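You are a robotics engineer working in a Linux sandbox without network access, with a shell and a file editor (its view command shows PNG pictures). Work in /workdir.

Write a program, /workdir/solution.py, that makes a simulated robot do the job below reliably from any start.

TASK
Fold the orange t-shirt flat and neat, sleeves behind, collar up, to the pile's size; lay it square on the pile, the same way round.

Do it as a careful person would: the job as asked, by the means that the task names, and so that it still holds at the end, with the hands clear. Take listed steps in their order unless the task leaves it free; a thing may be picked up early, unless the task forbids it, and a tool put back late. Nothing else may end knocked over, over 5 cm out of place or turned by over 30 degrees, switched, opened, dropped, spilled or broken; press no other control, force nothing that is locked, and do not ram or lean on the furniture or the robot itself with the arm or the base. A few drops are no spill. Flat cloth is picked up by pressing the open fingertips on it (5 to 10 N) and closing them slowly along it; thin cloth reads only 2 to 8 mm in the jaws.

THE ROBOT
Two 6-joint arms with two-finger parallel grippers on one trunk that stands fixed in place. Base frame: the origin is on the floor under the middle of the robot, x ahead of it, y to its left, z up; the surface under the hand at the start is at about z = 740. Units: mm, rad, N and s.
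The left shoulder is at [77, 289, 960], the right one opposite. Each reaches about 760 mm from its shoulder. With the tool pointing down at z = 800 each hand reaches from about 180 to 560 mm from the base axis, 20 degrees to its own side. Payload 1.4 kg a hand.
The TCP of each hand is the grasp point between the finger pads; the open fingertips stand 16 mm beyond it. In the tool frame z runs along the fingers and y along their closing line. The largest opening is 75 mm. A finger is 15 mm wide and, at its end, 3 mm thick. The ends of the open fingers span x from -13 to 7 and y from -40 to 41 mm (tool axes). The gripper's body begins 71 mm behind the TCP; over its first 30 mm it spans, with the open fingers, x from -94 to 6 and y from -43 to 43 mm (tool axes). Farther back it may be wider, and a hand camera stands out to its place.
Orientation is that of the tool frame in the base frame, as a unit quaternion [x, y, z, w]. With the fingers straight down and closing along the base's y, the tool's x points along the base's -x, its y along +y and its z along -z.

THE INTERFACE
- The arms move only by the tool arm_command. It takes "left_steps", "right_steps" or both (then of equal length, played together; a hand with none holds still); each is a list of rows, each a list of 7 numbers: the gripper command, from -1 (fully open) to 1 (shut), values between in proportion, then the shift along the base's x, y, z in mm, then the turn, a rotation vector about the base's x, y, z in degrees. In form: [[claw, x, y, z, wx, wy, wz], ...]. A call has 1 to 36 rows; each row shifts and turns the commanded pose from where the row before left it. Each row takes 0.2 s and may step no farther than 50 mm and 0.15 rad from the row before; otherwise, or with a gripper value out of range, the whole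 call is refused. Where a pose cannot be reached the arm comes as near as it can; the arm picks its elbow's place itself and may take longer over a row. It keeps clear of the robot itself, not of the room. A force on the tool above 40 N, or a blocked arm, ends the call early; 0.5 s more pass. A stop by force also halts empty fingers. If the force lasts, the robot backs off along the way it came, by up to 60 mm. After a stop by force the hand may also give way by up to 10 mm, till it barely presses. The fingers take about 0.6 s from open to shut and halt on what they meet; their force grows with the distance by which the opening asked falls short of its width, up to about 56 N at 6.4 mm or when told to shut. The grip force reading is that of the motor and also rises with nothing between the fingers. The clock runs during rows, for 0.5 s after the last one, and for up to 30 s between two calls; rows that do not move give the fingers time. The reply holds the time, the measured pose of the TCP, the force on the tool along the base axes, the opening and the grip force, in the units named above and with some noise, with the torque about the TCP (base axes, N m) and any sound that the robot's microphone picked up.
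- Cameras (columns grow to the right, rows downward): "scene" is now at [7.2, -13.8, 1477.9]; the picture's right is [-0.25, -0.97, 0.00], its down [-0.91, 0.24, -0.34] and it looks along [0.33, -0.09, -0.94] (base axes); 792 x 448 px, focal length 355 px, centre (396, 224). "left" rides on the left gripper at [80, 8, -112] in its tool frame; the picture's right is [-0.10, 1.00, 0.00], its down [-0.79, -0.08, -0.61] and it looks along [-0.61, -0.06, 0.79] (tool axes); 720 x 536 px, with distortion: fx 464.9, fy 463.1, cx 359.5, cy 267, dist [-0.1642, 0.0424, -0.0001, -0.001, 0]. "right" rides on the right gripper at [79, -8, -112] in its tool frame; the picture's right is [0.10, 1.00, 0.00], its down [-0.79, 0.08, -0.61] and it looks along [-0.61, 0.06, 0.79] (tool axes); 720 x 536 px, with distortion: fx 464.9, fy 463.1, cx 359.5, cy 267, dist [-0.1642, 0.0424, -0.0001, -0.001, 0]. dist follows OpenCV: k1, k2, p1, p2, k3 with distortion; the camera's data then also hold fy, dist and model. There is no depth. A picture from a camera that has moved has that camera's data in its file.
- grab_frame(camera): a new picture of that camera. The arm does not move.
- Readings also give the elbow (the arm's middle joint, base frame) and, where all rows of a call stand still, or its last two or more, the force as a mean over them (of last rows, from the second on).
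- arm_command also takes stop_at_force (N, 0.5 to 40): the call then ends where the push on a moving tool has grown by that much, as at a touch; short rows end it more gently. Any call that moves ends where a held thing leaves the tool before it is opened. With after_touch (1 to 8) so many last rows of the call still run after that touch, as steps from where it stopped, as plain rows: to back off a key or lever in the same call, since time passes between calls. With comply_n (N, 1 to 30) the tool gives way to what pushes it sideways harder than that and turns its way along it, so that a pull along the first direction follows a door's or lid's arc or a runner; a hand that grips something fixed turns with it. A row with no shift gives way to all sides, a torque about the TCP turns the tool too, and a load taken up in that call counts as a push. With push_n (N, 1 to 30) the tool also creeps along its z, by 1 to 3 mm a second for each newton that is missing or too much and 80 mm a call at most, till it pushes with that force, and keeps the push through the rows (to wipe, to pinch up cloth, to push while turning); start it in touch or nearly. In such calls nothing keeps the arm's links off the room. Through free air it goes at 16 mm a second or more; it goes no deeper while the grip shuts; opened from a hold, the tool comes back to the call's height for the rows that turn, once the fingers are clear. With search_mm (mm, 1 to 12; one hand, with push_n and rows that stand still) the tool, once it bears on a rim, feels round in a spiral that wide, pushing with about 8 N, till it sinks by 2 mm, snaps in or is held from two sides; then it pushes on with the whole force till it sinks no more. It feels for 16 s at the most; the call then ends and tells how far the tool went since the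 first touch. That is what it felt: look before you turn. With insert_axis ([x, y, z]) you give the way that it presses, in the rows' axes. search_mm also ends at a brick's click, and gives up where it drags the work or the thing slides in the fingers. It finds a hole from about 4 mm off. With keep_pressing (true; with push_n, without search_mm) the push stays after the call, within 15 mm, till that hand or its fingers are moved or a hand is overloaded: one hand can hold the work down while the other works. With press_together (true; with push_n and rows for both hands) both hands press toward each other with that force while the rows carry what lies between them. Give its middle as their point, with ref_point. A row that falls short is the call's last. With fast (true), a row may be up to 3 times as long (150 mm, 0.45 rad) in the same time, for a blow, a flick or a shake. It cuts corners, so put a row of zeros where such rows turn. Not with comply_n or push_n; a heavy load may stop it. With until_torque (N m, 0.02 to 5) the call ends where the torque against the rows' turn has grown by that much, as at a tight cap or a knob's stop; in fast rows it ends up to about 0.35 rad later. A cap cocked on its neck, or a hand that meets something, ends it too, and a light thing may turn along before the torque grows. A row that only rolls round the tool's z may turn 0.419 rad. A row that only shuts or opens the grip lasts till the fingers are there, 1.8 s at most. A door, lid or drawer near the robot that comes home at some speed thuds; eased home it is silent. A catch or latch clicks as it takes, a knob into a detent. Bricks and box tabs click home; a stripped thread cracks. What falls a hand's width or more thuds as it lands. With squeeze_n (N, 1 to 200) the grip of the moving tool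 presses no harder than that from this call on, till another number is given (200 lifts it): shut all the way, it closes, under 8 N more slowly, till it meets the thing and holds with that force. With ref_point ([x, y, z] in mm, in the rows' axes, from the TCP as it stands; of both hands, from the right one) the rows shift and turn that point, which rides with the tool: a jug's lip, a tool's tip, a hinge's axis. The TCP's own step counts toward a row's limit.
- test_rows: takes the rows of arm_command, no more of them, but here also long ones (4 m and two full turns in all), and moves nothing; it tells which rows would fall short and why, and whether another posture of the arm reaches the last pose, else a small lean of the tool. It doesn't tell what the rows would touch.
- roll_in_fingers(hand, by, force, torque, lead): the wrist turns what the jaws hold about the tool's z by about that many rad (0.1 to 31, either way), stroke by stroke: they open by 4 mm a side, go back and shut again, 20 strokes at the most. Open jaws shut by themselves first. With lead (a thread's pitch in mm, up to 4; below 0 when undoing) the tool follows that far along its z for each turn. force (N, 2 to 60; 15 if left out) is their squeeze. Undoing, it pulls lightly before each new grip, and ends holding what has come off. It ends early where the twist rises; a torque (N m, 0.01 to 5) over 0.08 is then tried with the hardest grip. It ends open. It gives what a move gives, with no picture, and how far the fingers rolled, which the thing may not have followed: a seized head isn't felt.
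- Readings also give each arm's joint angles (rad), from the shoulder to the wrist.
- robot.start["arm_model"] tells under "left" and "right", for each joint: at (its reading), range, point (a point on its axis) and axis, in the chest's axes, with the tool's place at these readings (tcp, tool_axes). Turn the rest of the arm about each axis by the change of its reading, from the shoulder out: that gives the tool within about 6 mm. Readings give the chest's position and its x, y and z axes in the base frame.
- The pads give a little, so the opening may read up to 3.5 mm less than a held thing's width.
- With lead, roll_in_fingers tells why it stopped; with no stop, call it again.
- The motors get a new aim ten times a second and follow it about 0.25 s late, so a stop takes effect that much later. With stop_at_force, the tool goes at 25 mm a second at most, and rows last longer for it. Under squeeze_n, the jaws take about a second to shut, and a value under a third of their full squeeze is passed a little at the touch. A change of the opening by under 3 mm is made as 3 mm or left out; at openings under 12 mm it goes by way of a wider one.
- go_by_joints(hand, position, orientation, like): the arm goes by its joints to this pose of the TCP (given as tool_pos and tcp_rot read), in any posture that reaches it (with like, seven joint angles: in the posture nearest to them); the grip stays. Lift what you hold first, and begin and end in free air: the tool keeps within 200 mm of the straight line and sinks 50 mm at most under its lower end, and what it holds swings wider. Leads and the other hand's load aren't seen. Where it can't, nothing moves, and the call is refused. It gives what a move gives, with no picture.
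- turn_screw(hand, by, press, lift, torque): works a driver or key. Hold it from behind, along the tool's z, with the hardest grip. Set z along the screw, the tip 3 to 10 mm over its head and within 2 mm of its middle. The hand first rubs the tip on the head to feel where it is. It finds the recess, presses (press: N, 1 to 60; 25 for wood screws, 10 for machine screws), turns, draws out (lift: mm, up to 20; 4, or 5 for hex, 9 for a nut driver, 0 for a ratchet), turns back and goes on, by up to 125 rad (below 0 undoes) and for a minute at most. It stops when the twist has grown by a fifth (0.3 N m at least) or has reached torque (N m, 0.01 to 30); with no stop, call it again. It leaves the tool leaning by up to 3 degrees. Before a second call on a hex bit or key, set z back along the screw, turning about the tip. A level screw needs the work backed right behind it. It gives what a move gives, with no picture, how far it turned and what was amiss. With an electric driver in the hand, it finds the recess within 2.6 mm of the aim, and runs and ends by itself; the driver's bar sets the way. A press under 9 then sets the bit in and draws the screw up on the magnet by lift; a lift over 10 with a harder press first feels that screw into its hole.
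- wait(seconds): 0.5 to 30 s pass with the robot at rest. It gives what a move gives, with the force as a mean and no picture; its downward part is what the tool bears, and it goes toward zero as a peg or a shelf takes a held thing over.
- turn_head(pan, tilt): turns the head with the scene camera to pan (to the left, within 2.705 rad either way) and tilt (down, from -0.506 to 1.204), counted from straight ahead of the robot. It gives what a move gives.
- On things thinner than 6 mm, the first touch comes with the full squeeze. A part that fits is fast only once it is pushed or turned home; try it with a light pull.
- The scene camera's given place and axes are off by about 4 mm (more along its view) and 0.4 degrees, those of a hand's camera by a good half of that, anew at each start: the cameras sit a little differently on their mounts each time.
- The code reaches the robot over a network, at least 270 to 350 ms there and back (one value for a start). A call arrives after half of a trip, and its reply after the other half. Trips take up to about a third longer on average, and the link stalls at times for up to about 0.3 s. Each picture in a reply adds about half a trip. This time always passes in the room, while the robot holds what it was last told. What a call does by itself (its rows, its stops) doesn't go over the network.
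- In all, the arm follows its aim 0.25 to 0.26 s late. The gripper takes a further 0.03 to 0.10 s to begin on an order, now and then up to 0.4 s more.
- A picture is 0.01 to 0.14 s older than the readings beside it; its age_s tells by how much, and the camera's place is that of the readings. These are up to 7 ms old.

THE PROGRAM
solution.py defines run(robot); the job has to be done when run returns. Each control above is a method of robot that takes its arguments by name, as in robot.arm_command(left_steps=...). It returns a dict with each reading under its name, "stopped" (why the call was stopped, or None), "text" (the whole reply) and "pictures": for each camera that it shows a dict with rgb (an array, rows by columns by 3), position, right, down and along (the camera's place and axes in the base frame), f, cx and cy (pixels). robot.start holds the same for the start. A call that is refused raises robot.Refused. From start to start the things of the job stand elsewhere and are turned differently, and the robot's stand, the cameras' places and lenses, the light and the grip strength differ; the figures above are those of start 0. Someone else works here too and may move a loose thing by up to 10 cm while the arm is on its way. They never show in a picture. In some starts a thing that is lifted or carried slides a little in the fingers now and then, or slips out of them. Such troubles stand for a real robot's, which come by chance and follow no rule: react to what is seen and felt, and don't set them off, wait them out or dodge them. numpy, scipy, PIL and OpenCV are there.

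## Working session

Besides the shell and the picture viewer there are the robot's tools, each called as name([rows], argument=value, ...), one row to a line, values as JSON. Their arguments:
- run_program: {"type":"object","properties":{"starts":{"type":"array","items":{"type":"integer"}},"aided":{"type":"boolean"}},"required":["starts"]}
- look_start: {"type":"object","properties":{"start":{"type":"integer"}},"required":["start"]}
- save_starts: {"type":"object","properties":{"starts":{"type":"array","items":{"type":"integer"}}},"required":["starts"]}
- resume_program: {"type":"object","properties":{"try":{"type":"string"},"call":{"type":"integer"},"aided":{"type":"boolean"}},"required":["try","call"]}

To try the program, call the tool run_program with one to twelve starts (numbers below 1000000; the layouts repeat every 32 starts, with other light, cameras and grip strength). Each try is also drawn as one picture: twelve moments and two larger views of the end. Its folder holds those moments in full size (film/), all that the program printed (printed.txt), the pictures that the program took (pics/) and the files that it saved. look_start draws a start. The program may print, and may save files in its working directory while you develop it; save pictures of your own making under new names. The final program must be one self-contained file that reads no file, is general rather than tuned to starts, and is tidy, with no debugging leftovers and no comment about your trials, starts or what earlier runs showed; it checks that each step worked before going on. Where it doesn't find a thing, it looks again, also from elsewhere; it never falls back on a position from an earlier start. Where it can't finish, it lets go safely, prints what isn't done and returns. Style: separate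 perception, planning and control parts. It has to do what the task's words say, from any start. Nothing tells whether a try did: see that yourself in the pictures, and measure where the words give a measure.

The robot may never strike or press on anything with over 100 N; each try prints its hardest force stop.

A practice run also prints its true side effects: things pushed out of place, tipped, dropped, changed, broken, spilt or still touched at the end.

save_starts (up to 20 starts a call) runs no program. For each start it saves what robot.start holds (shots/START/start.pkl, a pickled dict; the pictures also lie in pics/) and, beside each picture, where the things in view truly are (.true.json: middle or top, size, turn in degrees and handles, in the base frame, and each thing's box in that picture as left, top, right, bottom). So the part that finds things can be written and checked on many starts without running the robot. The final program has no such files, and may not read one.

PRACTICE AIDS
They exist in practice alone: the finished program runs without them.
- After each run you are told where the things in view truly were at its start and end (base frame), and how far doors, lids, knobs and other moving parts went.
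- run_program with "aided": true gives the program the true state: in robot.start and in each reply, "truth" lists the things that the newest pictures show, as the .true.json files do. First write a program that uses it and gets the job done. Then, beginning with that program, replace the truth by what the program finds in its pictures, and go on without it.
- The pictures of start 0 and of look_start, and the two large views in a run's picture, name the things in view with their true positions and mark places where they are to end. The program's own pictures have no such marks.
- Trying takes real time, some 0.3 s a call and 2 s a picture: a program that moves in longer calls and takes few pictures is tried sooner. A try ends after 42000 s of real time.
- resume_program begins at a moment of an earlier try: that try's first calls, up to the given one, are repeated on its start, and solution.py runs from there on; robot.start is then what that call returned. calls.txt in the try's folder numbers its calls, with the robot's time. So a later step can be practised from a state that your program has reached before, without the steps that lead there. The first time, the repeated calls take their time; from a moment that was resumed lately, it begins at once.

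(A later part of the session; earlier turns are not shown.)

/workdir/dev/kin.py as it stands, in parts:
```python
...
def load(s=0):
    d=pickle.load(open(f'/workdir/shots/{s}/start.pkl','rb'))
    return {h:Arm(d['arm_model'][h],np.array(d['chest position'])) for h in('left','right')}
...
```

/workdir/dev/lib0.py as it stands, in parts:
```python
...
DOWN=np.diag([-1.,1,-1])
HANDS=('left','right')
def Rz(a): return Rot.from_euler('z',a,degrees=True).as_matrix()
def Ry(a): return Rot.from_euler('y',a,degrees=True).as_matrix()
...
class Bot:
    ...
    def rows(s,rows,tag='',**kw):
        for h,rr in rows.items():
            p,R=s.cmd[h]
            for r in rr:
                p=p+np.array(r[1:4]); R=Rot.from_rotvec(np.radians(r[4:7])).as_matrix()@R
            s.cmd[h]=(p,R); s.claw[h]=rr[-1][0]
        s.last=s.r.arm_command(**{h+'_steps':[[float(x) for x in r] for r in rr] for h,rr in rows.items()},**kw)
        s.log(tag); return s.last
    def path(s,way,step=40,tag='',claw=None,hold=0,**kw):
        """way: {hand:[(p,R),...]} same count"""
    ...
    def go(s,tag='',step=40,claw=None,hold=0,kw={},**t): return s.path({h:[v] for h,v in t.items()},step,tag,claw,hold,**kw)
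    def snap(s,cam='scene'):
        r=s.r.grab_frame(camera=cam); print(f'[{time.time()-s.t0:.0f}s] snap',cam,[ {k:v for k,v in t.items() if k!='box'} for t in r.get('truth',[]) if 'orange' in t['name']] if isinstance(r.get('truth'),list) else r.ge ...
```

```bash
cd /workdir/runs/004_start0; ls . pics film; cat calls.txt | cut -c1-200; cat printed.txt | cut -c1-220
```

```text
.:
calls.txt
film
film.png
pics
printed.txt
solution.py

film:
00_0s.png
01_5s.png
02_5s.png
03_11s.png
04_11s.png
05_18s.png
06_18s.png
07_26s.png
08_26s.png
09_30s.png
10_30s.png
11_31s.png

pics:
000_left.json
000_left.png
000_right.json
000_right.png
000_scene.json
000_scene.png
003_scene.json
003_scene.png
009_left.json
009_left.png
010_right.json
010_right.png
016_left.json
016_left.png
017_right.json
017_right.png
019_scene.json
019_scene.png
020_left.json
020_left.png
021_right.json
021_right.png
1 3.2 s arm_command
2 4.6 s turn_head
3 4.9 s grab_frame
4 6.3 s arm_command
5 7.5 s arm_command
6 11.0 s arm_command
7 12.4 s arm_command
8 12.7 s grab_frame
9 13.2 s grab_frame
10 15.2 s arm_command
11 18.0 s arm_command
12 26.2 s arm_command
13 26.5 s grab_frame
14 27.0 s grab_frame
15 29.4 s arm_command
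16 29.7 s grab_frame
17 30.2 s grab_frame
18 30.6 s grab_frame
[{'name': 'orange t-shirt', 'centre': [464.0, -24.0, 742.0], 'corners': [[257.0, -220.0, 742.0], [612.0, -259.0, 743.0], [544.0, 241.0, 743.0], [212.0, 110.0, 742.0]], 'top_z': 748.0, 'own_corners': [[212.0, 110.0, 742.0
[10s t=3.2] park stop=None pics=[]
     l [249.8 480.  999. ] err [-0.2 -0.  -1. ] [ 0.4 -0.1  0.3] F [-1.9, -2.3, -4.1] w 75.0 0.1
     r [ 200.4 -619.8 1000.6] err [0.4 0.2 0.6] [-0.9 -0.3  0.1] F [-2.7, 8.1, -5.5] w 75.0 0.0
time: 3.2
left_tool_pos: [249.8, 480.0, 999.0]
left_tcp_rot: [-0.261, 0.965, 0.003, 0.002]
left_ft_force: [-1.9, -2.3, -4.1]
left_moment: [0.13, 0.01, 0.07]
left_width: 75.0
left_finger_force: 0.1
left_joint angles: [-0.723, 0.119, 0.0, 1.621, 1.395, 1.574, -0.194]
left_elbow: [99.3, 334.0, 1222.0]
right_tool_pos: [200.4, -619.8, 1000.6]
right_tcp_rot: [0.499, 0.866, -0.006, 0.006]
right_ft_force: [-2.7, 8.1, -5.5]
right_moment: [-0.13, 0.01, 0.03]
right_width: 75.0
right_finger_force: 0.0
right_joint angles: [-1.143, 0.478, 0.0, 1.145, 1.503, 1.573, -0.098]
right_elbow: [118.9, -429.0, 1194.0]
left joints allow a turn about the tool's z of: [1.92, -2.443]
right joints allow a turn about the tool's z of: [2.269, -1.92]
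chest position: [-0.0, -0.1, 960.1]
chest axes: [[1.0, 0.0, 0.0], [0.0, 1.0, 0.0], [0.0, 0.0, 1.0]]
head pan, tilt: [-0.253, 1.218]
time: 4.6
left_tool_pos: [249.9, 480.2, 999.0]
left_tcp_rot: [-0.262, 0.965, 0.003, 0.003]
left_ft_force: [-3.5, -2.8, -2.9]
left_moment: [0.06, -0.01, 0.02]
left_width: 75.0
left_finger_force: 0.0
left_joint angles: [-0.724, 0.119, 0.0, 1.621, 1.393, 1.574, -0.194]
left_elbow: [99.3, 334.0, 1222.0]
right_tool_pos: [200.3, -620.1, 1000.7]
right_tcp_rot: [0.499, 0.866, -0.006, 0.005]
right_ft_force: [-2.2, 5.2, -2.4]
right_moment: [-0.13, -0.03, 0.0]
right_width: 75.0
right_finger_force: 0.0
right_joint angles: [-1.143, 0.478, 0.0, 1.145, 1.503, 1.574, -0.098]
right_elbow: [118.9, -429.0, 1194.0]
chest position: [-0.0, -0.1, 960.1]
chest axes: [[1.0, 0.0, 0.0], [0.0, 1.0, 0.0], [0.0, 0.0, 1.0]]
head pan, tilt: [-0.148, 1.101]
[17s] snap scene [{'name': 'orange t-shirt', 'centre': [464.0, -24.0, 742.0], 'corners': [[257.0, -220.0, 742.0], [612.0, -259.0, 743.0], [544.0, 241.0, 743.0], [212.0, 110.0, 742.0]], 'top_z': 748.0, 'own_corners': [[21
[23s t=6.3] zero stop=None pics=[]
     l [250.  480.3 999.1] err [-0.   0.3 -0.9] [ 0.4 -0.2  0.4] F [-2.5, -2.4, -2.6] w 75.0 0.0
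     r [ 200.3 -620.1 1000.7] err [ 0.3 -0.1  0.7] [-0.9 -0.2  0.1] F [-2.5, 4.7, -2.9] w 75.0 0.2
[27s t=7.5] zero stop=None pics=[]
     l [250.  480.3 999.1] err [-0.   0.3 -0.9] [ 0.4 -0.2  0.4] F [-3.4, -3.7, -2.8] w 75.0 0.2
     r [ 200.3 -620.2 1000.8] err [ 0.3 -0.2  0.8] [-1.  -0.2  0.1] F [-1.7, 5.3, -2.7] w 75.0 0.0
[38s t=11.0] above stop=None pics=[]
     l [297.7  63.6 901.9] err [-2.3  3.6  1.9] [-0.3  0.1 -0.2] F [-3.9, 5.1, -2.2] w 75.0 0.1
     r [ 322.  -151.3  900.9] err [-3.  -1.3  0.9] [0.2 0.1 0.2] F [-5.7, -3.7, -1.8] w 75.0 0.1
[43s t=12.4] above stop=None pics=[]
     l [302.1  57.6 795. ] err [ 2.1 -2.4  5. ] [-0.8 -0.5 -0.1] F [0.3, 0.0, 3.7] w 75.0 0.1
     r [ 327.8 -147.   795.3] err [2.8 3.  5.3] [ 0.6 -0.6  0.1] F [-1.7, -1.9, 1.6] w 75.0 0.0
[46s] snap left [{'name': 'orange t-shirt', 'centre': [464.0, -24.0, 742.0], 'corners': [[257.0, -220.0, 742.0], [612.0, -259.0, 743.0], [544.0, 241.0, 743.0], [212.0, 110.0, 742.0]], 'top_z': 748.0, 'own_corners': [[212
[48s] snap right [{'name': 'orange t-shirt', 'centre': [464.0, -24.0, 742.0], 'corners': [[257.0, -220.0, 742.0], [612.0, -259.0, 743.0], [544.0, 241.0, 743.0], [212.0, 110.0, 742.0]], 'top_z': 748.0, 'own_corners': [[21
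[54s t=15.2] down stop=None pics=[]
     l [301.8  58.3 775.4] err [ 1.8 -1.7  5.4] [-0.7 -0.3 -0.1] F [0.1, 0.4, 1.6] w 75.0 0.2
     r [ 327.2 -147.7  775.1] err [2.2 2.3 5.1] [ 0.5 -0.3  0.1] F [-0.1, 0.4, 1.9] w 75.0 0.1
[111s t=18.0] push stop=None pics=[]
     l [301.5  58.  758.8] err [  1.5  -2.  -11.2] [-0.7 -0.3 -0.1] F [-0.8, 1.6, 7.7] w 74.9 0.0
     r [ 327.6 -147.5  756.8] err [  2.6   2.5 -13.2] [ 0.5 -0.3 -0. ] F [-0.5, -1.1, 8.3] w 75.0 0.0
time: 18.0
left_tool_pos: [301.5, 58.0, 758.8]
left_tcp_rot: [0.001, 1.0, -0.006, 0.003]
left_ft_force: [-0.8, 1.6, 7.7]
left_mean force: [-0.69, 0.93, 5.69]
left_moment: [-0.18, -0.01, 0.0]
left_width: 74.9
left_finger_force: 0.0
left_joint angles: [0.702, 0.667, 0.0, 1.873, 0.588, 1.566, 0.698]
left_elbow: [200.1, 182.0, 1166.9]
right_tool_pos: [327.6, -147.5, 756.8]
right_tcp_rot: [0.0, 1.0, 0.004, 0.003]
right_ft_force: [-0.5, -1.1, 8.3]
right_mean force: [-0.36, -0.29, 5.81]
right_moment: [-0.24, 0.09, -0.01]
right_width: 75.0
right_finger_force: 0.0
right_joint angles: [0.454, 0.597, 0.0, 2.012, 0.52, 1.566, 0.452]
right_elbow: [210.9, -225.9, 1178.0]
left joints allow a turn about the tool's z of: [2.793, -1.222]
right joints allow a turn about the tool's z of: [1.571, -2.618]
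chest position: [-0.1, 0.0, 960.1]
chest axes: [[1.0, 0.0, 0.0001], [0.0, 1.0, -0.0001], [-0.0001, 0.0001, 1.0]]
head pan, tilt: [-0.148, 1.101]
[455s t=26.2] close stop=None pics=[]
     l [303.9  48.7 757.7] err [  3.9 -11.3 -12.3] [-3.  -0.3  0.1] F [-2.8, 2.1, 9.8] w 6.3 6.1
     r [ 326.9 -143.3  756.1] err [  1.9   6.7 -13.9] [ 1.7 -0.  -0.1] F [0.0, 0.4, 10.2] w 5.3 9.0
time: 26.2
left_tool_pos: [303.9, 48.7, 757.7]
left_tcp_rot: [-0.001, 1.0, -0.026, 0.003]
left_ft_force: [-2.8, 2.1, 9.8]
left_mean force: [-2.48, 1.79, 10.35]
left_moment: [0.05, -0.06, 0.03]
left_width: 6.3
left_finger_force: 6.1
left_joint angles: [0.702, 0.674, 0.0, 1.868, 0.562, 1.534, 0.705]
left_elbow: [201.2, 181.1, 1166.0]
right_tool_pos: [326.9, -143.3, 756.1]
right_tcp_rot: [0.001, 1.0, 0.015, 0.0]
right_ft_force: [0.0, 0.4, 10.2]
right_mean force: [-0.3, -0.23, 10.54]
right_moment: [-0.04, 0.11, 0.0]
right_width: 5.3
right_finger_force: 9.0
right_joint angles: [0.454, 0.602, 0.0, 2.009, 0.517, 1.545, 0.457]
right_elbow: [212.0, -225.1, 1177.0]
left joints allow a turn about the tool's z of: [2.793, -1.222]
right joints allow a turn about the tool's z of: [1.571, -2.618]
chest position: [-0.2, -0.1, 960.1]
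chest axes: [[1.0, 0.0, 0.0002], [0.0, 1.0, 0.0], [-0.0002, 0.0, 1.0]]
head pan, tilt: [-0.148, 1.101]
[478s] snap left [{'name': 'orange t-shirt', 'centre': [458.0, -25.0, 743.0], 'corners': [[271.0, -196.0, 742.0], [600.0, -259.0, 742.0], [525.0, 235.0, 742.0], [229.0, 100.0, 742.0]], 'top_z': 762.0, 'own_corners': [[22
[509s] snap right [{'name': 'orange t-shirt', 'centre': [458.0, -25.0, 743.0], 'corners': [[271.0, -196.0, 742.0], [600.0, -259.0, 742.0], [525.0, 235.0, 742.0], [229.0, 100.0, 742.0]], 'top_z': 762.0, 'own_corners': [[2
[664s t=29.4] lift stop=None pics=[]
     l [301.   51.  872.3] err [  1.   -9.  -37.7] [-2.4  0.3  0.1] F [-1.5, -0.3, -3.9] w 6.3 5.5
     r [ 322.8 -143.1  873.9] err [ -2.2   6.9 -36.1] [ 1.5  0.3 -0.1] F [-0.6, 1.6, -3.8] w 4.9 6.7
[683s] snap scene [{'name': 'orange t-shirt', 'centre': [421.0, -29.0, 781.0], 'corners': [[536.0, -275.0, 743.0], [609.0, 51.0, 742.0], [461.0, 233.0, 742.0], [254.0, -164.0, 858.0]], 'top_z': 876.0, 'own_corners': [[24
[715s] snap left [{'name': 'orange t-shirt', 'centre': [421.0, -29.0, 781.0], 'corners': [[536.0, -275.0, 743.0], [609.0, 51.0, 742.0], [461.0, 233.0, 742.0], [254.0, -165.0, 858.0]], 'top_z': 876.0, 'own_corners': [[241
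[745s] snap right [{'name': 'orange t-shirt', 'centre': [421.0, -29.0, 781.0], 'corners': [[536.0, -275.0, 743.0], [609.0, 51.0, 742.0], [461.0, 233.0, 742.0], [254.0, -165.0, 858.0]], 'top_z': 876.0, 'own_corners': [[24
```

View /workdir/runs/004_start0/film.png

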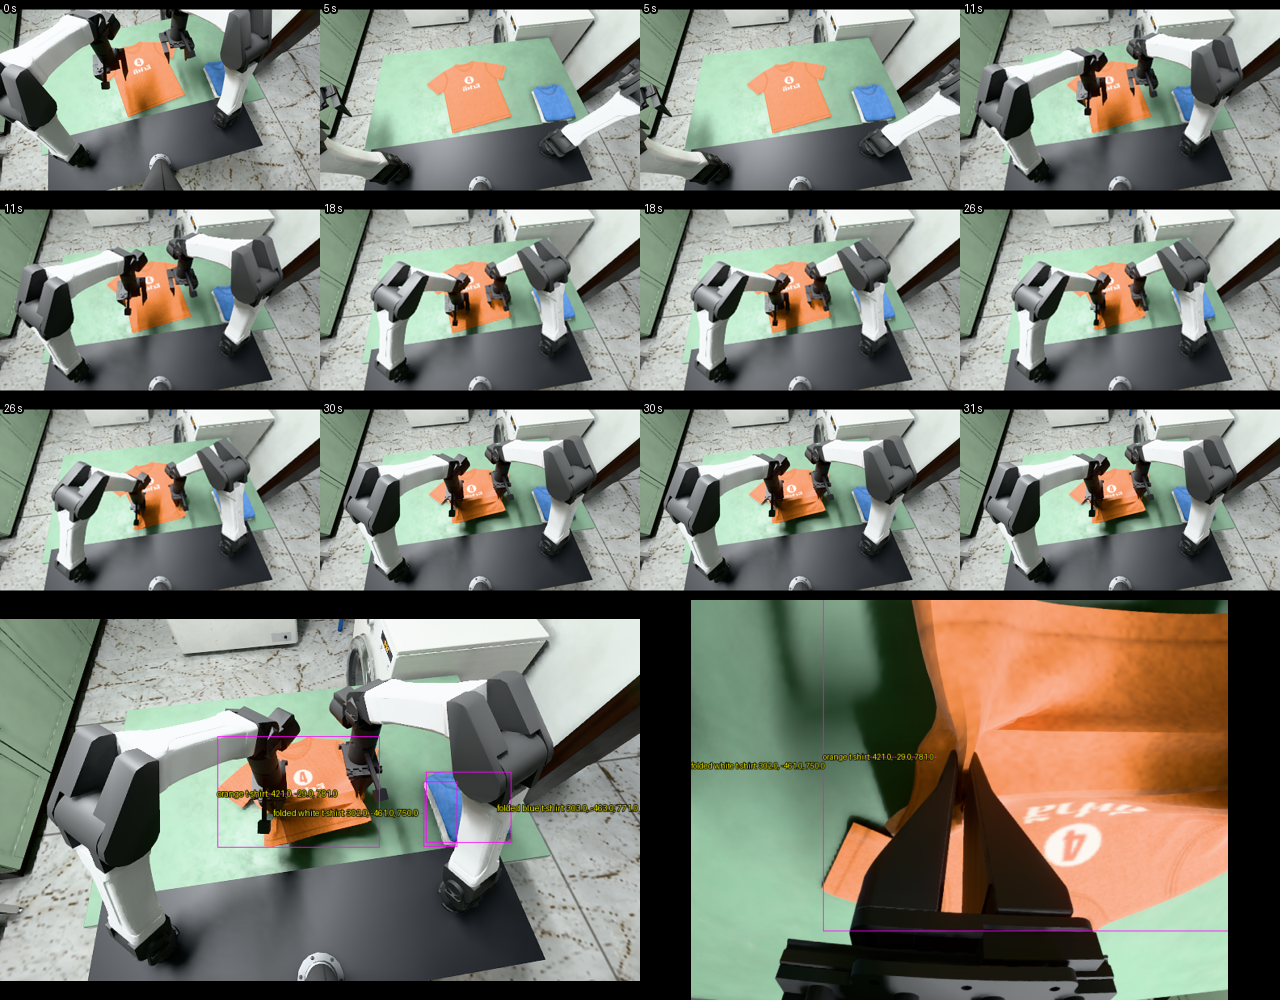

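```bash
cd /workdir/runs/004_start0/pics; python3 -c "
from PIL import Image
W=Image.new('RGB',(1440,536*3))
for i,n in enumerate(['009_left','010_right','016_left','017_right','020_left','021_right']):
    W.paste(Image.open(n+'.png'),((i%2)*720,(i//2)*536))
W.save('/tmp/a.png')
W=Image.new('RGB',(1500,1500))
W.paste(Image.open('003_scene.png').crop((230,100,680,340)).resize((1500,800),Image.LANCZOS),(0,0))
W.paste(Image.open('019_scene.png').crop((230,110,680,320)).resize((1500,700),Image.LANCZOS),(0,800))
W.save('/tmp/b.png')
"
```

```text
(no output)
```

View /tmp/a.png

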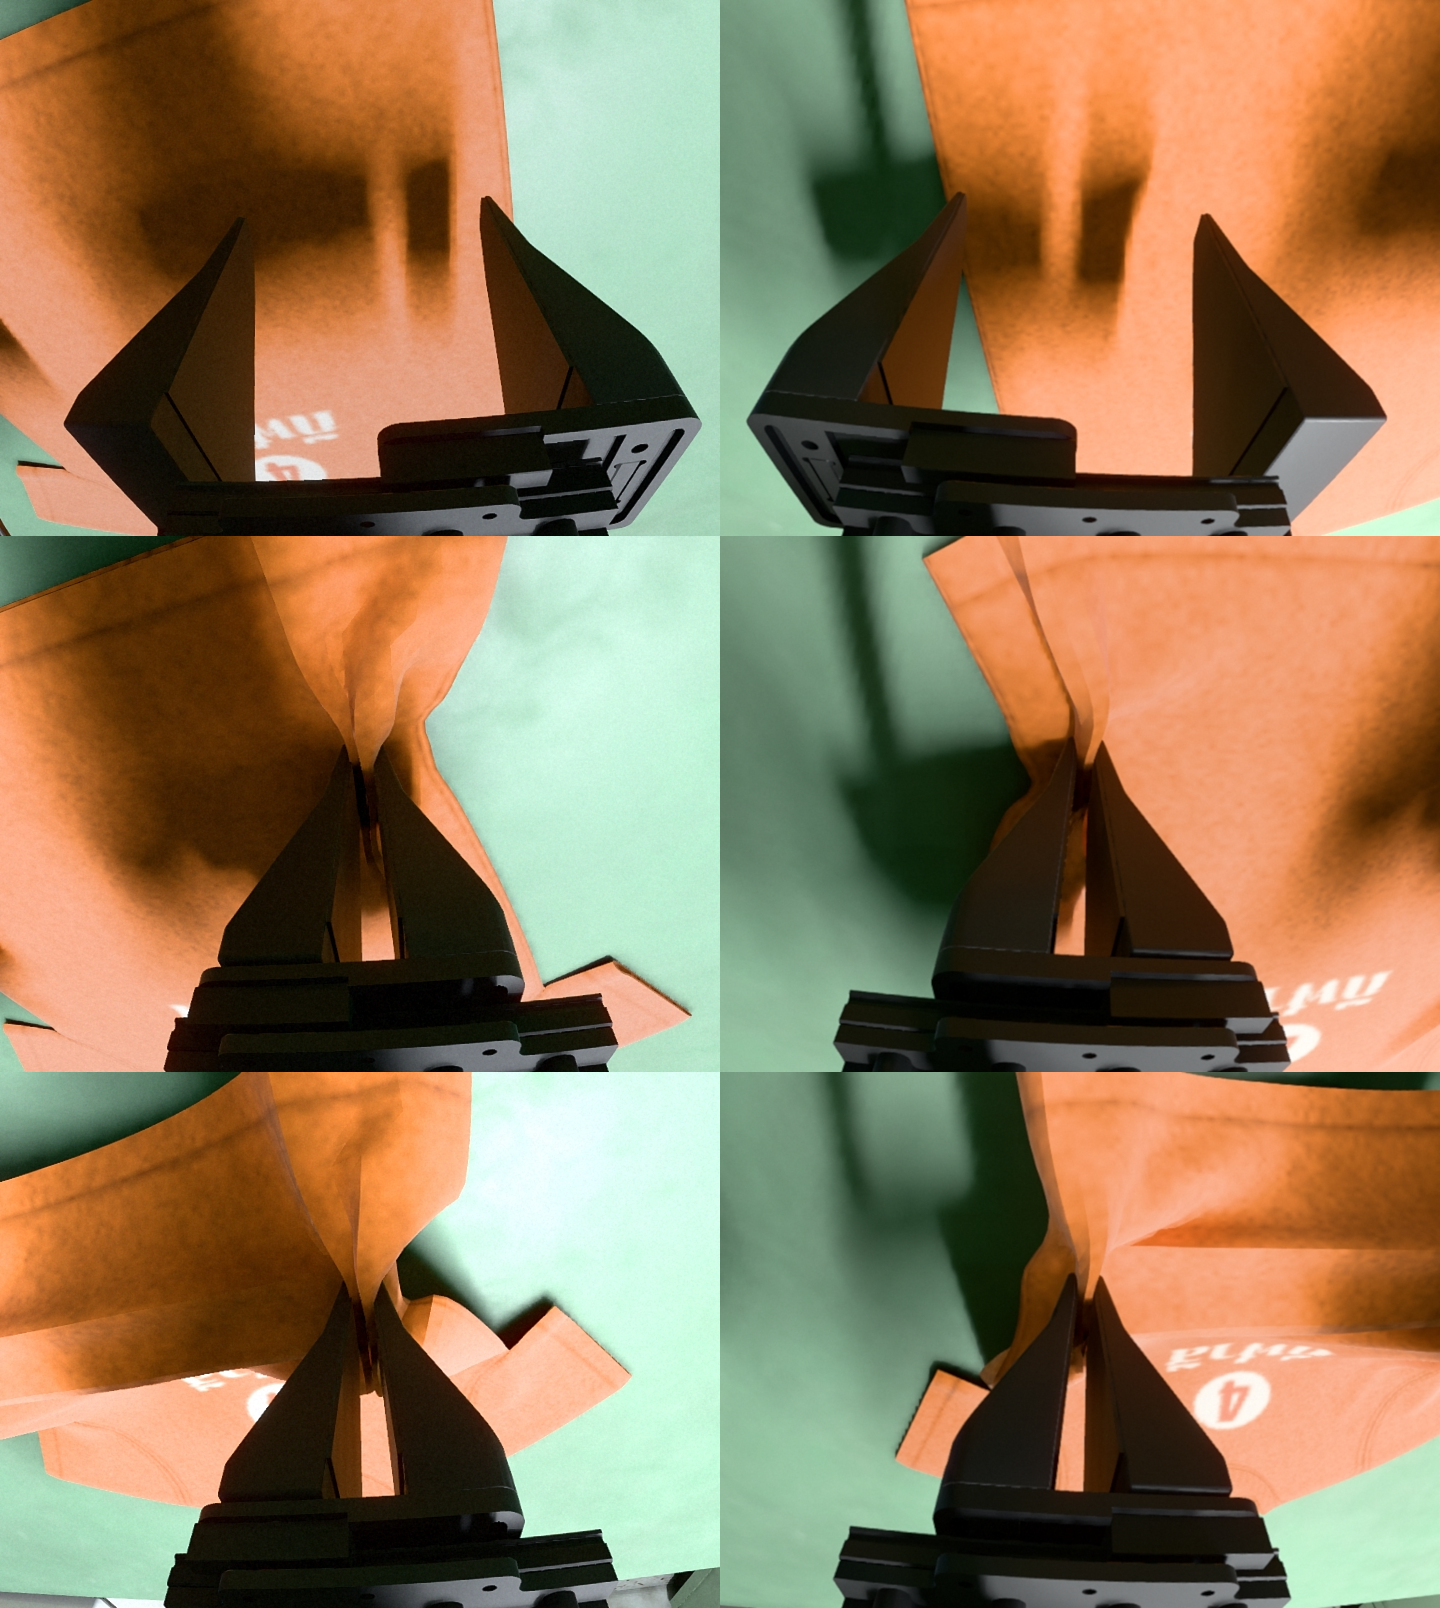

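View /tmp/b.png

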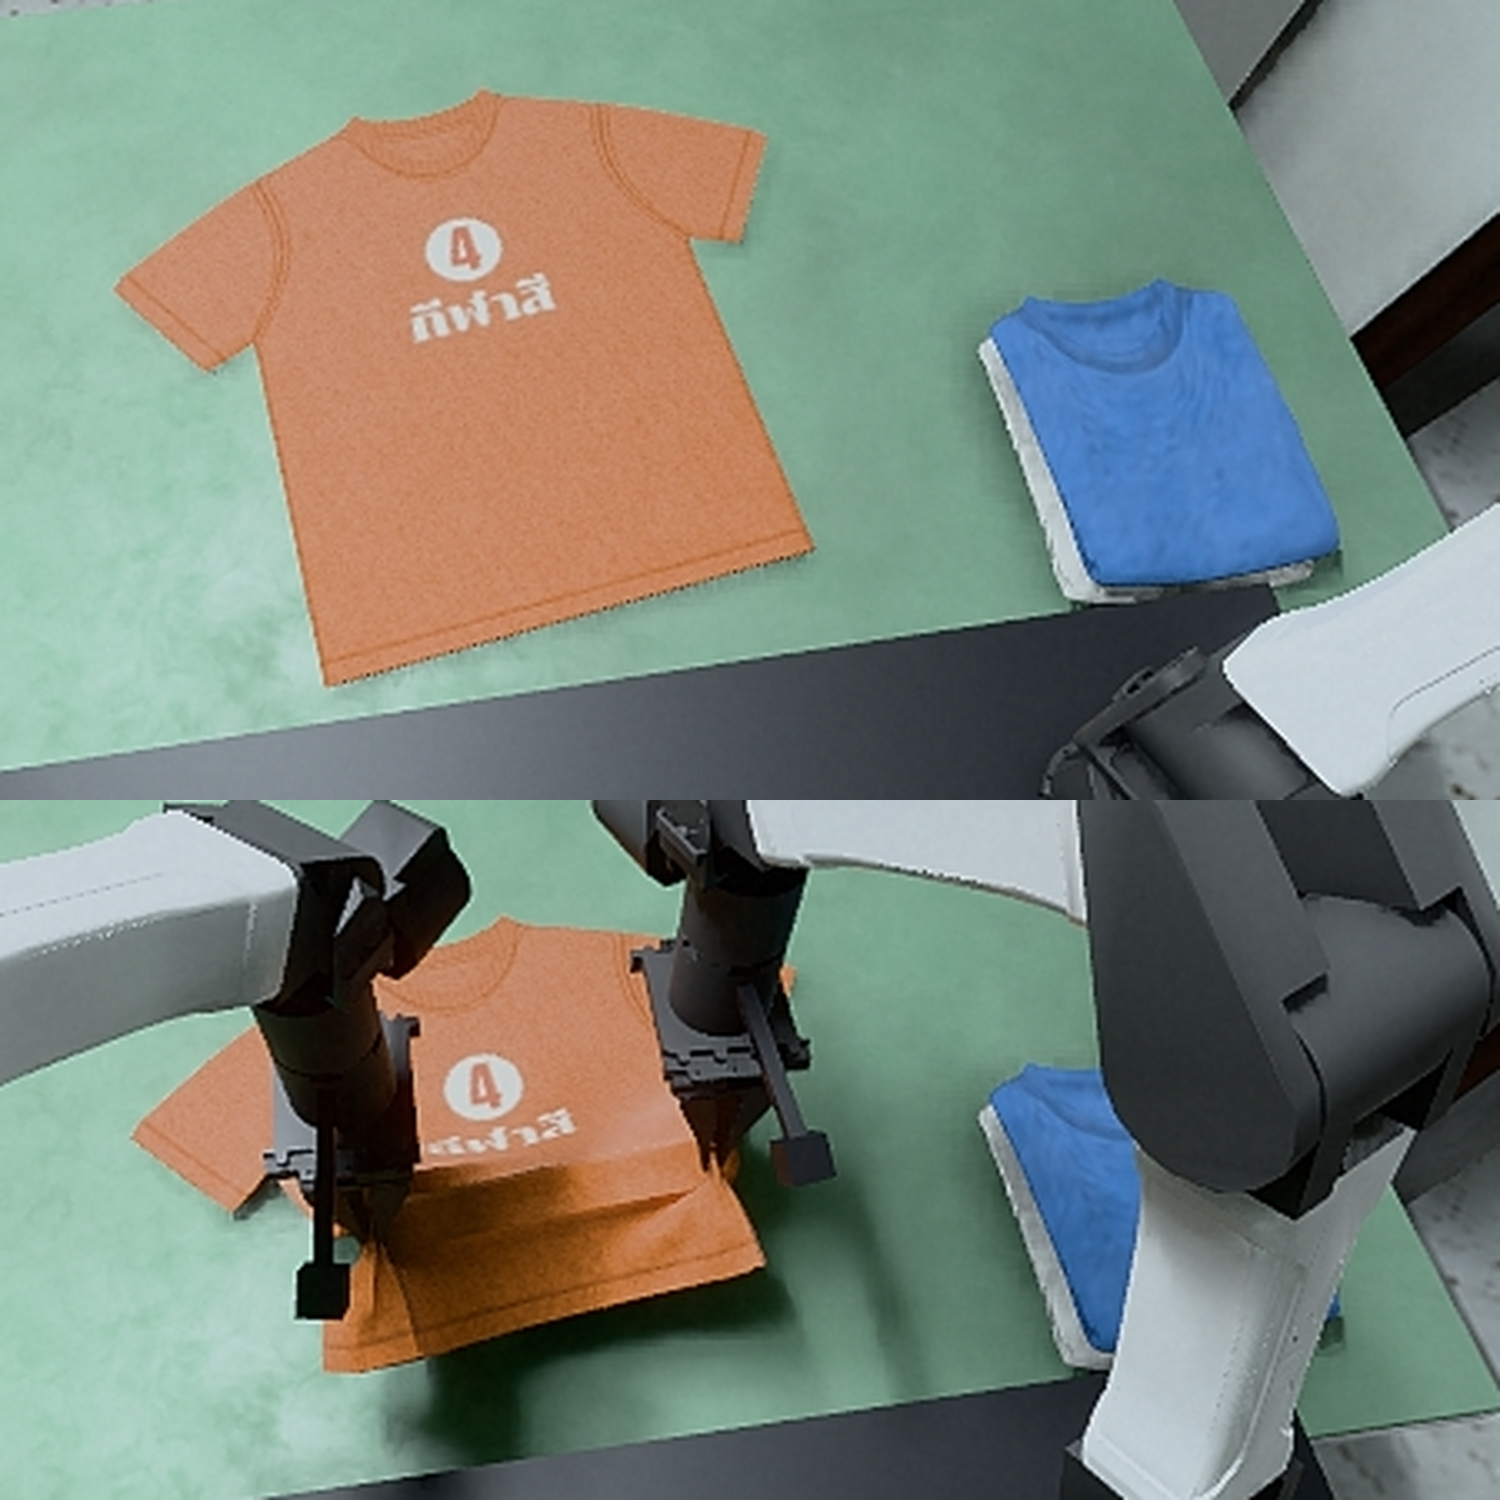

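```bash
cd /workdir/dev; cat > lib1.py <<'E'
class Arm:
    def __init__(s, m, chest):
        k=[0,1,3,4,5,6]
        s.q0=np.array(m['at'])[k]; r=np.array(m['range'])[k]; s.lo,s.hi=r[:,0]+.03,r[:,1]-.03
        s.p=np.array(m['point'])[k]+chest; a=np.array(m['axis'])[k]; s.a=a/np.linalg.norm(a,axis=1)[:,None]
        s.tcp=np.array(m['tcp'])+chest; s.R=Rot.from_matrix(np.array(m['tool_axes']).T).as_matrix()
        s.lo[2]=0.3
    def fk(s,q):
        R=np.eye(3); t=np.zeros(3); P=[];A=[]
        for i in range(6):
            p=R@s.p[i]+t; a=R@s.a[i]; P.append(p);A.append(a)
            x,y,z=a; K=np.array([[0,-z,y],[z,0,-x],[-y,x,0]]); d=q[i]-s.q0[i]
            D=np.eye(3)+np.sin(d)*K+(1-np.cos(d))*K@K
            R=D@R; t=D@(t-p)+p
        return R@s.tcp+t, R@s.R, np.array(P), np.array(A)
    def ik(s,pos,Rm,q=None,it=40):
        q=s.q0.copy() if q is None else q.copy()
        for _ in range(it):
            p,R,P,A=s.fk(q)
            e=np.r_[pos-p,200*Rot.from_matrix(Rm@R.T).as_rotvec()]
            if np.linalg.norm(e)<0.3: break
            J=np.vstack([np.cross(A,p-P).T,200*A.T])
            dq=np.linalg.solve(J.T@J+100*np.eye(6),J.T@e)
            dq*=min(1,0.4/np.abs(dq).max())
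            q=np.clip(q+dq,s.lo,s.hi)
        return q,np.linalg.norm(e)
TABLE=740.
def tcp(tip,R): return (np.array(tip,float)-R@np.array([0,0,16.]),R)
def claw(w): return 1-2*w/75.
def truth(reply,name='orange'):
    return [t for t in reply['truth'] if name in t['name']][0]
class Frame:
    def __init__(s,t):
        c=np.array(t['own_corners'])[:,:2]; s.o=(c[0]+c[1])/2; d=np.array(t['neck'][:2])-s.o; s.u=d/np.linalg.norm(d); s.v=np.array([-s.u[1],s.u[0]]); s.ang=np.degrees(np.arctan2(s.u[1],s.u[0]))
    def __call__(s,u,v,h=0): return np.r_[s.o+u*s.u+v*s.v,TABLE+h]
PARK={'left':((250,480,1000),Rz(30)@DOWN),'right':((200,-620,1000),Rz(-60)@DOWN)}
def pinch(b,tips,Rs,w=45,depth=16,push=False):
    b.path({h:[tcp(tips[h]+[0,0,120],Rs[h]),tcp(tips[h]+[0,0,25],Rs[h])] for h in tips},50,'hover',claw=claw(w))
    if push:
        b.path({h:[tcp(tips[h]+[0,0,-2],Rs[h])] for h in tips},10,'down')
        ws=[w]*3+list(np.arange(w-8,8,-8))+[0,0]
        b.rows({h:[[claw(x),0.05*(-1)**i,0,0,0,0,0] for i,x in enumerate(ws)] for h in tips},'close',push_n=7)
    else:
        ws=list(np.arange(w-8,8,-8))+[0,0,0]
        b.rows({h:[[claw(w),0,0,-(25+depth)/4,0,0,0]]*4+[[claw(w),0,0,0,0,0,0]]+[[claw(x),0,0,-.3,0,0,0] for x in ws] for h in tips},'close')
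def least_tilt(arm,pts,yaw,lo=0):
    for t in range(lo,46,3):
        R=Rz(yaw)@Ry(-t)@DOWN
        if all(arm.ik(*tcp(p,R))[1]<1 for p in pts): return t
    return 45
E
cat > e2.py <<'E'
VAR={(205,40):dict(w=45,push=False,H=185,inw=120,out=40,lean=0,un=70,uf=370),
     (210,86):dict(w=70,push=False,H=195,inw=120,out=40,lean=0,un=70,uf=370),
     (205,58):dict(w=35,push=False,H=185,inw=120,out=40,lean=25,un=70,uf=370),
     (207,-10):dict(w=45,push=True,H=185,inw=120,out=60,lean=0,un=70,uf=340)}
def side_fold(b,arms,F,s,P,v0=94.5):
    far,near=('left','right') if s>0 else ('right','left')
    us={far:P['uf'],near:P['un']}
    prof=[(-15,45),(-P['inw']*.55,P['H']*.72),(-P['inw'],P['H']),(-P['inw']+35,P['H']-15),(P['out']-25,32),(P['out'],12)]
    Rs={}
    for h in us:
        pts=[F(us[h],s*v0,-20)]+[F(us[h],s*(v0+d),z) for d,z in prof]
        t=least_tilt(arms[h],pts,F.ang); print(h,'tilt',t); Rs[h]=Rz(F.ang)@Ry(-t)@DOWN
    pinch(b,{h:F(us[h],s*v0) for h in us},Rs,P['w'],push=P['push'])
    lean=Rot.from_rotvec(np.r_[F.u,0]*np.radians(-s*P['lean'])).as_matrix()
    b.path({h:[tcp(F(us[h],s*(v0+d),z),Rs[h]) for d,z in prof[:3]] for h in us},35,'lift')
    b.snap()
    b.path({h:[tcp(F(us[h],s*(v0+d),z),lean@Rs[h]) for d,z in prof[3:]] for h in us},30,'drape')
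    b.snap();b.snap(near)
    b.rows({h:[[claw(25),0,0,0,0,0,0]]+[[claw(25),0,0,20,0,0,0]]+[[claw(25),0,0,45,0,0,0]]*3 for h in us},'release')
    b.go('park',50,**PARK)
    b.snap()
def run(robot):
    b=Bot(robot); arms={h:Arm(robot.start['arm_model'][h],np.array(robot.start['chest position'])) for h in HANDS}
    F=Frame(truth(robot.start)); P=VAR[min(VAR,key=lambda k:np.linalg.norm(F.o-k))]; print(P)
    robot.turn_head(pan=0,tilt=1.1)
    side_fold(b,arms,F,1,P)
E
cat lib0.py lib1.py e2.py > ../solution.py
cat > fake.py <<'E'
# kinematic stand-in for the robot: checks row limits and reach
import sys,pickle,json,numpy as np
from scipy.spatial.transform import Rotation as Rot
sys.path.insert(0,'/workdir/dev')
import kin
class Fake:
    class Refused(Exception): pass
    def __init__(s,n):
        s.start=pickle.load(open(f'/workdir/shots/{n}/start.pkl','rb')); s.start['truth']=json.load(open(f'/workdir/shots/{n}/pics/000_scene.true.json'))['things']
        s.st=dict(s.start); s.arms=kin.load(n); s.q={h:s.arms[h].q0 for h in s.arms}; s.t=0
    def arm_command(s,left_steps=None,right_steps=None,**kw):
        s.st=dict(s.st)
        for h,rr in(('left',left_steps),('right',right_steps)):
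            if rr is None: continue
            assert 1<=len(rr)<=36; n=len(rr)
            p=np.array(s.st[h+'_tool_pos']);R=Rot.from_quat(s.st[h+'_tcp_rot'])
            for r in rr:
                assert -1<=r[0]<=1 and np.linalg.norm(r[1:4])<=50.0001 and np.radians(np.linalg.norm(r[4:]))<=.15,r
                p=p+r[1:4];R=Rot.from_rotvec(np.radians(r[4:]))*R
                s.q[h],e=s.arms[h].ik(p,R.as_matrix(),s.q[h])
                if e>2: print('!!! unreachable',h,p.round(),round(e))
            s.st[h+'_tool_pos']=list(p);s.st[h+'_tcp_rot']=list(R.as_quat()); s.st[h+'_width']=max(5,(1-rr[-1][0])*37.5)
        s.st['time']+=.2*n+.8
        return s.st
    def grab_frame(s,camera): s.st['time']+=.45; return s.st
    def turn_head(s,**k): return s.st
    def wait(s,**k): return s.st
if __name__=='__main__':
    sys.path.insert(0,'/workdir'); import solution
    for n in sys.argv[1:]: print('== start',n); solution.run(Fake(int(n)))
E
python3 fake.py 29 20 25 13 | grep -E '==|!!!|tilt|park|Error'
```

```text
== start 29
left tilt 36
right tilt 6
!!! unreachable right [269. 177. 833.] 4
!!! unreachable right [269. 177. 878.] 13
!!! unreachable right [269. 177. 923.] 32
!!! unreachable right [265. 130. 927.] 92
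!!! unreachable right [261.  83. 932.] 393
!!! unreachable right [257.  36. 937.] 392
!!! unreachable right [253. -11. 941.] 396
!!! unreachable right [249. -57. 946.] 403
!!! unreachable right [ 245. -104.  950.] 414
!!! unreachable right [ 241. -151.  955.] 426
!!! unreachable right [ 237. -198.  959.] 437
!!! unreachable right [ 233. -245.  964.] 447
!!! unreachable right [ 229. -292.  968.] 453
!!! unreachable right [ 225. -339.  973.] 453
!!! unreachable right [ 220. -386.  977.] 450
!!! unreachable right [ 216. -432.  982.] 444
!!! unreachable right [ 212. -479.  986.] 439
!!! unreachable right [ 208. -526.  991.] 435
!!! unreachable right [ 204. -573.  995.] 435
!!! unreachable right [ 200. -620. 1000.] 438
[1s t=17.9] park stop=None pics=['scene', 'right', 'left']
== start 20
left tilt 33
right tilt 33
!!! unreachable right [280. 216. 830.] 7
!!! unreachable right [280. 216. 875.] 16
!!! unreachable right [280. 216. 920.] 24
[0s t=18.9] park stop=None pics=['scene', 'right', 'left']
== start 25
left tilt 36
right tilt 12
!!! unreachable right [272.  54. 928.] 104
!!! unreachable right [273.  64. 924.] 168
!!! unreachable right [276.  81. 901.] 147
!!! unreachable right [278.  97. 878.] 127
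!!! unreachable right [281. 114. 855.] 108
!!! unreachable right [283. 130. 832.] 89
!!! unreachable right [286. 147. 809.] 74
!!! unreachable right [288. 163. 786.] 64
!!! unreachable right [290. 176. 776.] 65
!!! unreachable right [292. 188. 766.] 69
!!! unreachable right [292. 188. 766.] 69
!!! unreachable right [292. 188. 786.] 72
!!! unreachable right [292. 188. 831.] 83
!!! unreachable right [292. 188. 876.] 98
!!! unreachable right [292. 188. 921.] 114
!!! unreachable right [287. 140. 926.] 124
!!! unreachable right [281.  93. 930.] 149
!!! unreachable right [276.  45. 935.] 152
!!! unreachable right [270.  -2. 940.] 33
[0s t=18.5] park stop=None pics=['scene', 'right', 'left']
== start 13
left tilt 39
right tilt 0
!!! unreachable right [281. 142. 878.] 27
!!! unreachable right [281. 142. 923.] 64
[0s t=18.9] park stop=None pics=['scene', 'right', 'left']
```

```bash
cd /workdir/dev; cat >> lib1.py <<'E'
BASE={'left':np.array([60.,300]),'right':np.array([60.,-300])}
def orient(arm,h,tip,yaw,lo=0):
    d=tip[:2]-BASE[h]; a=np.degrees(np.arctan2(d[1],d[0]))
    for t in range(lo,50,2):
        R=Rz(a)@Ry(-t)@Rz(yaw-a)@DOWN
        if arm.ik(*tcp(tip,R),q=np.array([np.radians(a)*(-1 if h=='left' else 1),.8,1.4,.9,1.57,0]))[1]<1: return R
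    print('no tilt reaches',h,tip,yaw); return R
def heading(h,p): d=p[:2]-BASE[h]; return np.degrees(np.arctan2(d[1],d[0]))
def frame_at(o,ang):
    F=Frame.__new__(Frame); F.o=np.array(o,float); F.ang=ang; a=np.radians(ang); F.u=np.array([np.cos(a),np.sin(a)]); F.v=np.array([-F.u[1],F.u[0]]); return F
def between(F,G,t,uc=230):
    c=(1-t)*F(uc,0)[:2]+t*G(uc,0)[:2]; H=frame_at(c,(1-t)*F.ang+t*G.ang); H.o=c-uc*H.u; return H
E
cat > e3.py <<'E'
VAR={(205,40):dict(mode='press',w=50,lift=-10,L=(330,90),R=(80,-60)),
     (210,86):dict(mode='pinch',w=45,lift=15,L=(330,110),R=(70,-60)),
     (205,58):dict(mode='pinch',w=45,lift=100,L=(360,95),R=(70,60)),
     (207,-10):dict(mode='pinch',w=32,lift=15,L=(360,95),R=(70,0))}
def run(robot):
    b=Bot(robot); arms={h:Arm(robot.start['arm_model'][h],np.array(robot.start['chest position'])) for h in HANDS}
    F=Frame(truth(robot.start)); P=VAR[min(VAR,key=lambda k:np.linalg.norm(F.o-k))]; print(P)
    robot.turn_head(pan=0,tilt=1.1)
    G=frame_at((415,-150),90)
    uv={'left':P['L'],'right':P['R']}
    tips={h:F(*uv[h]) for h in HANDS}; yaw={'left':heading('left',tips['left']),'right':0}
    Rs={h:orient(arms[h],h,tips[h]-[0,0,-10],yaw[h]) for h in HANDS}
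    if P['mode']=='pinch': pinch(b,tips,Rs,P['w'])
    else:
        b.path({h:[tcp(tips[h]+[0,0,120],Rs[h]),tcp(tips[h]+[0,0,25],Rs[h]),tcp(tips[h]+[0,0,P['lift']],Rs[h])] for h in tips},50,'hover',claw=claw(P['w']))
    way={h:[] for h in HANDS}
    for t in np.linspace(0,1,7):
        H=between(F,G,t)
        for h in HANDS:
            p=H(*uv[h],P['lift'] if t<1 else min(P['lift'],8)); way[h].append(tcp(p,orient(arms[h],h,p,yaw[h]+(H.ang-F.ang)*.85)))
    b.path(way,35,'turn')
    b.snap()
    b.rows({h:[[claw(P['w']),0,0,0.2,0,0,0]]*2+[[claw(P['w']),0,0,25,0,0,0]]+[[claw(P['w']),0,0,45,0,0,0]]*2 for h in HANDS},'release')
    b.go('park',50,left=((250,480,950),Rz(60)@DOWN),right=((300,-420,950),Rz(40)@DOWN))
    b.snap()
E
cat lib0.py lib1.py e3.py > ../solution.py
python3 fake.py 29 20 25 13 2>&1| grep -E '==|!!!|tilt|park|Error'
```

```text
== start 29
!!! unreachable left [532. 140. 876.] 20
!!! unreachable left [532. 140. 828.] 8
[0s t=10.7] park stop=None pics=['scene', 'right', 'left']
== start 20
!!! unreachable left [546. 174. 876.] 13
!!! unreachable left [546. 174. 828.] 3
[0s t=13.5] park stop=None pics=['scene', 'right', 'left']
== start 25
!!! unreachable left [572. 100. 876.] 20
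!!! unreachable left [572. 100. 828.] 8
[0s t=15.1] park stop=None pics=['scene', 'right', 'left']
== start 13
!!! unreachable left [565.  78. 875.] 15
!!! unreachable left [565.  78. 828.] 2
[0s t=13.5] park stop=None pics=['scene', 'right', 'left']
```

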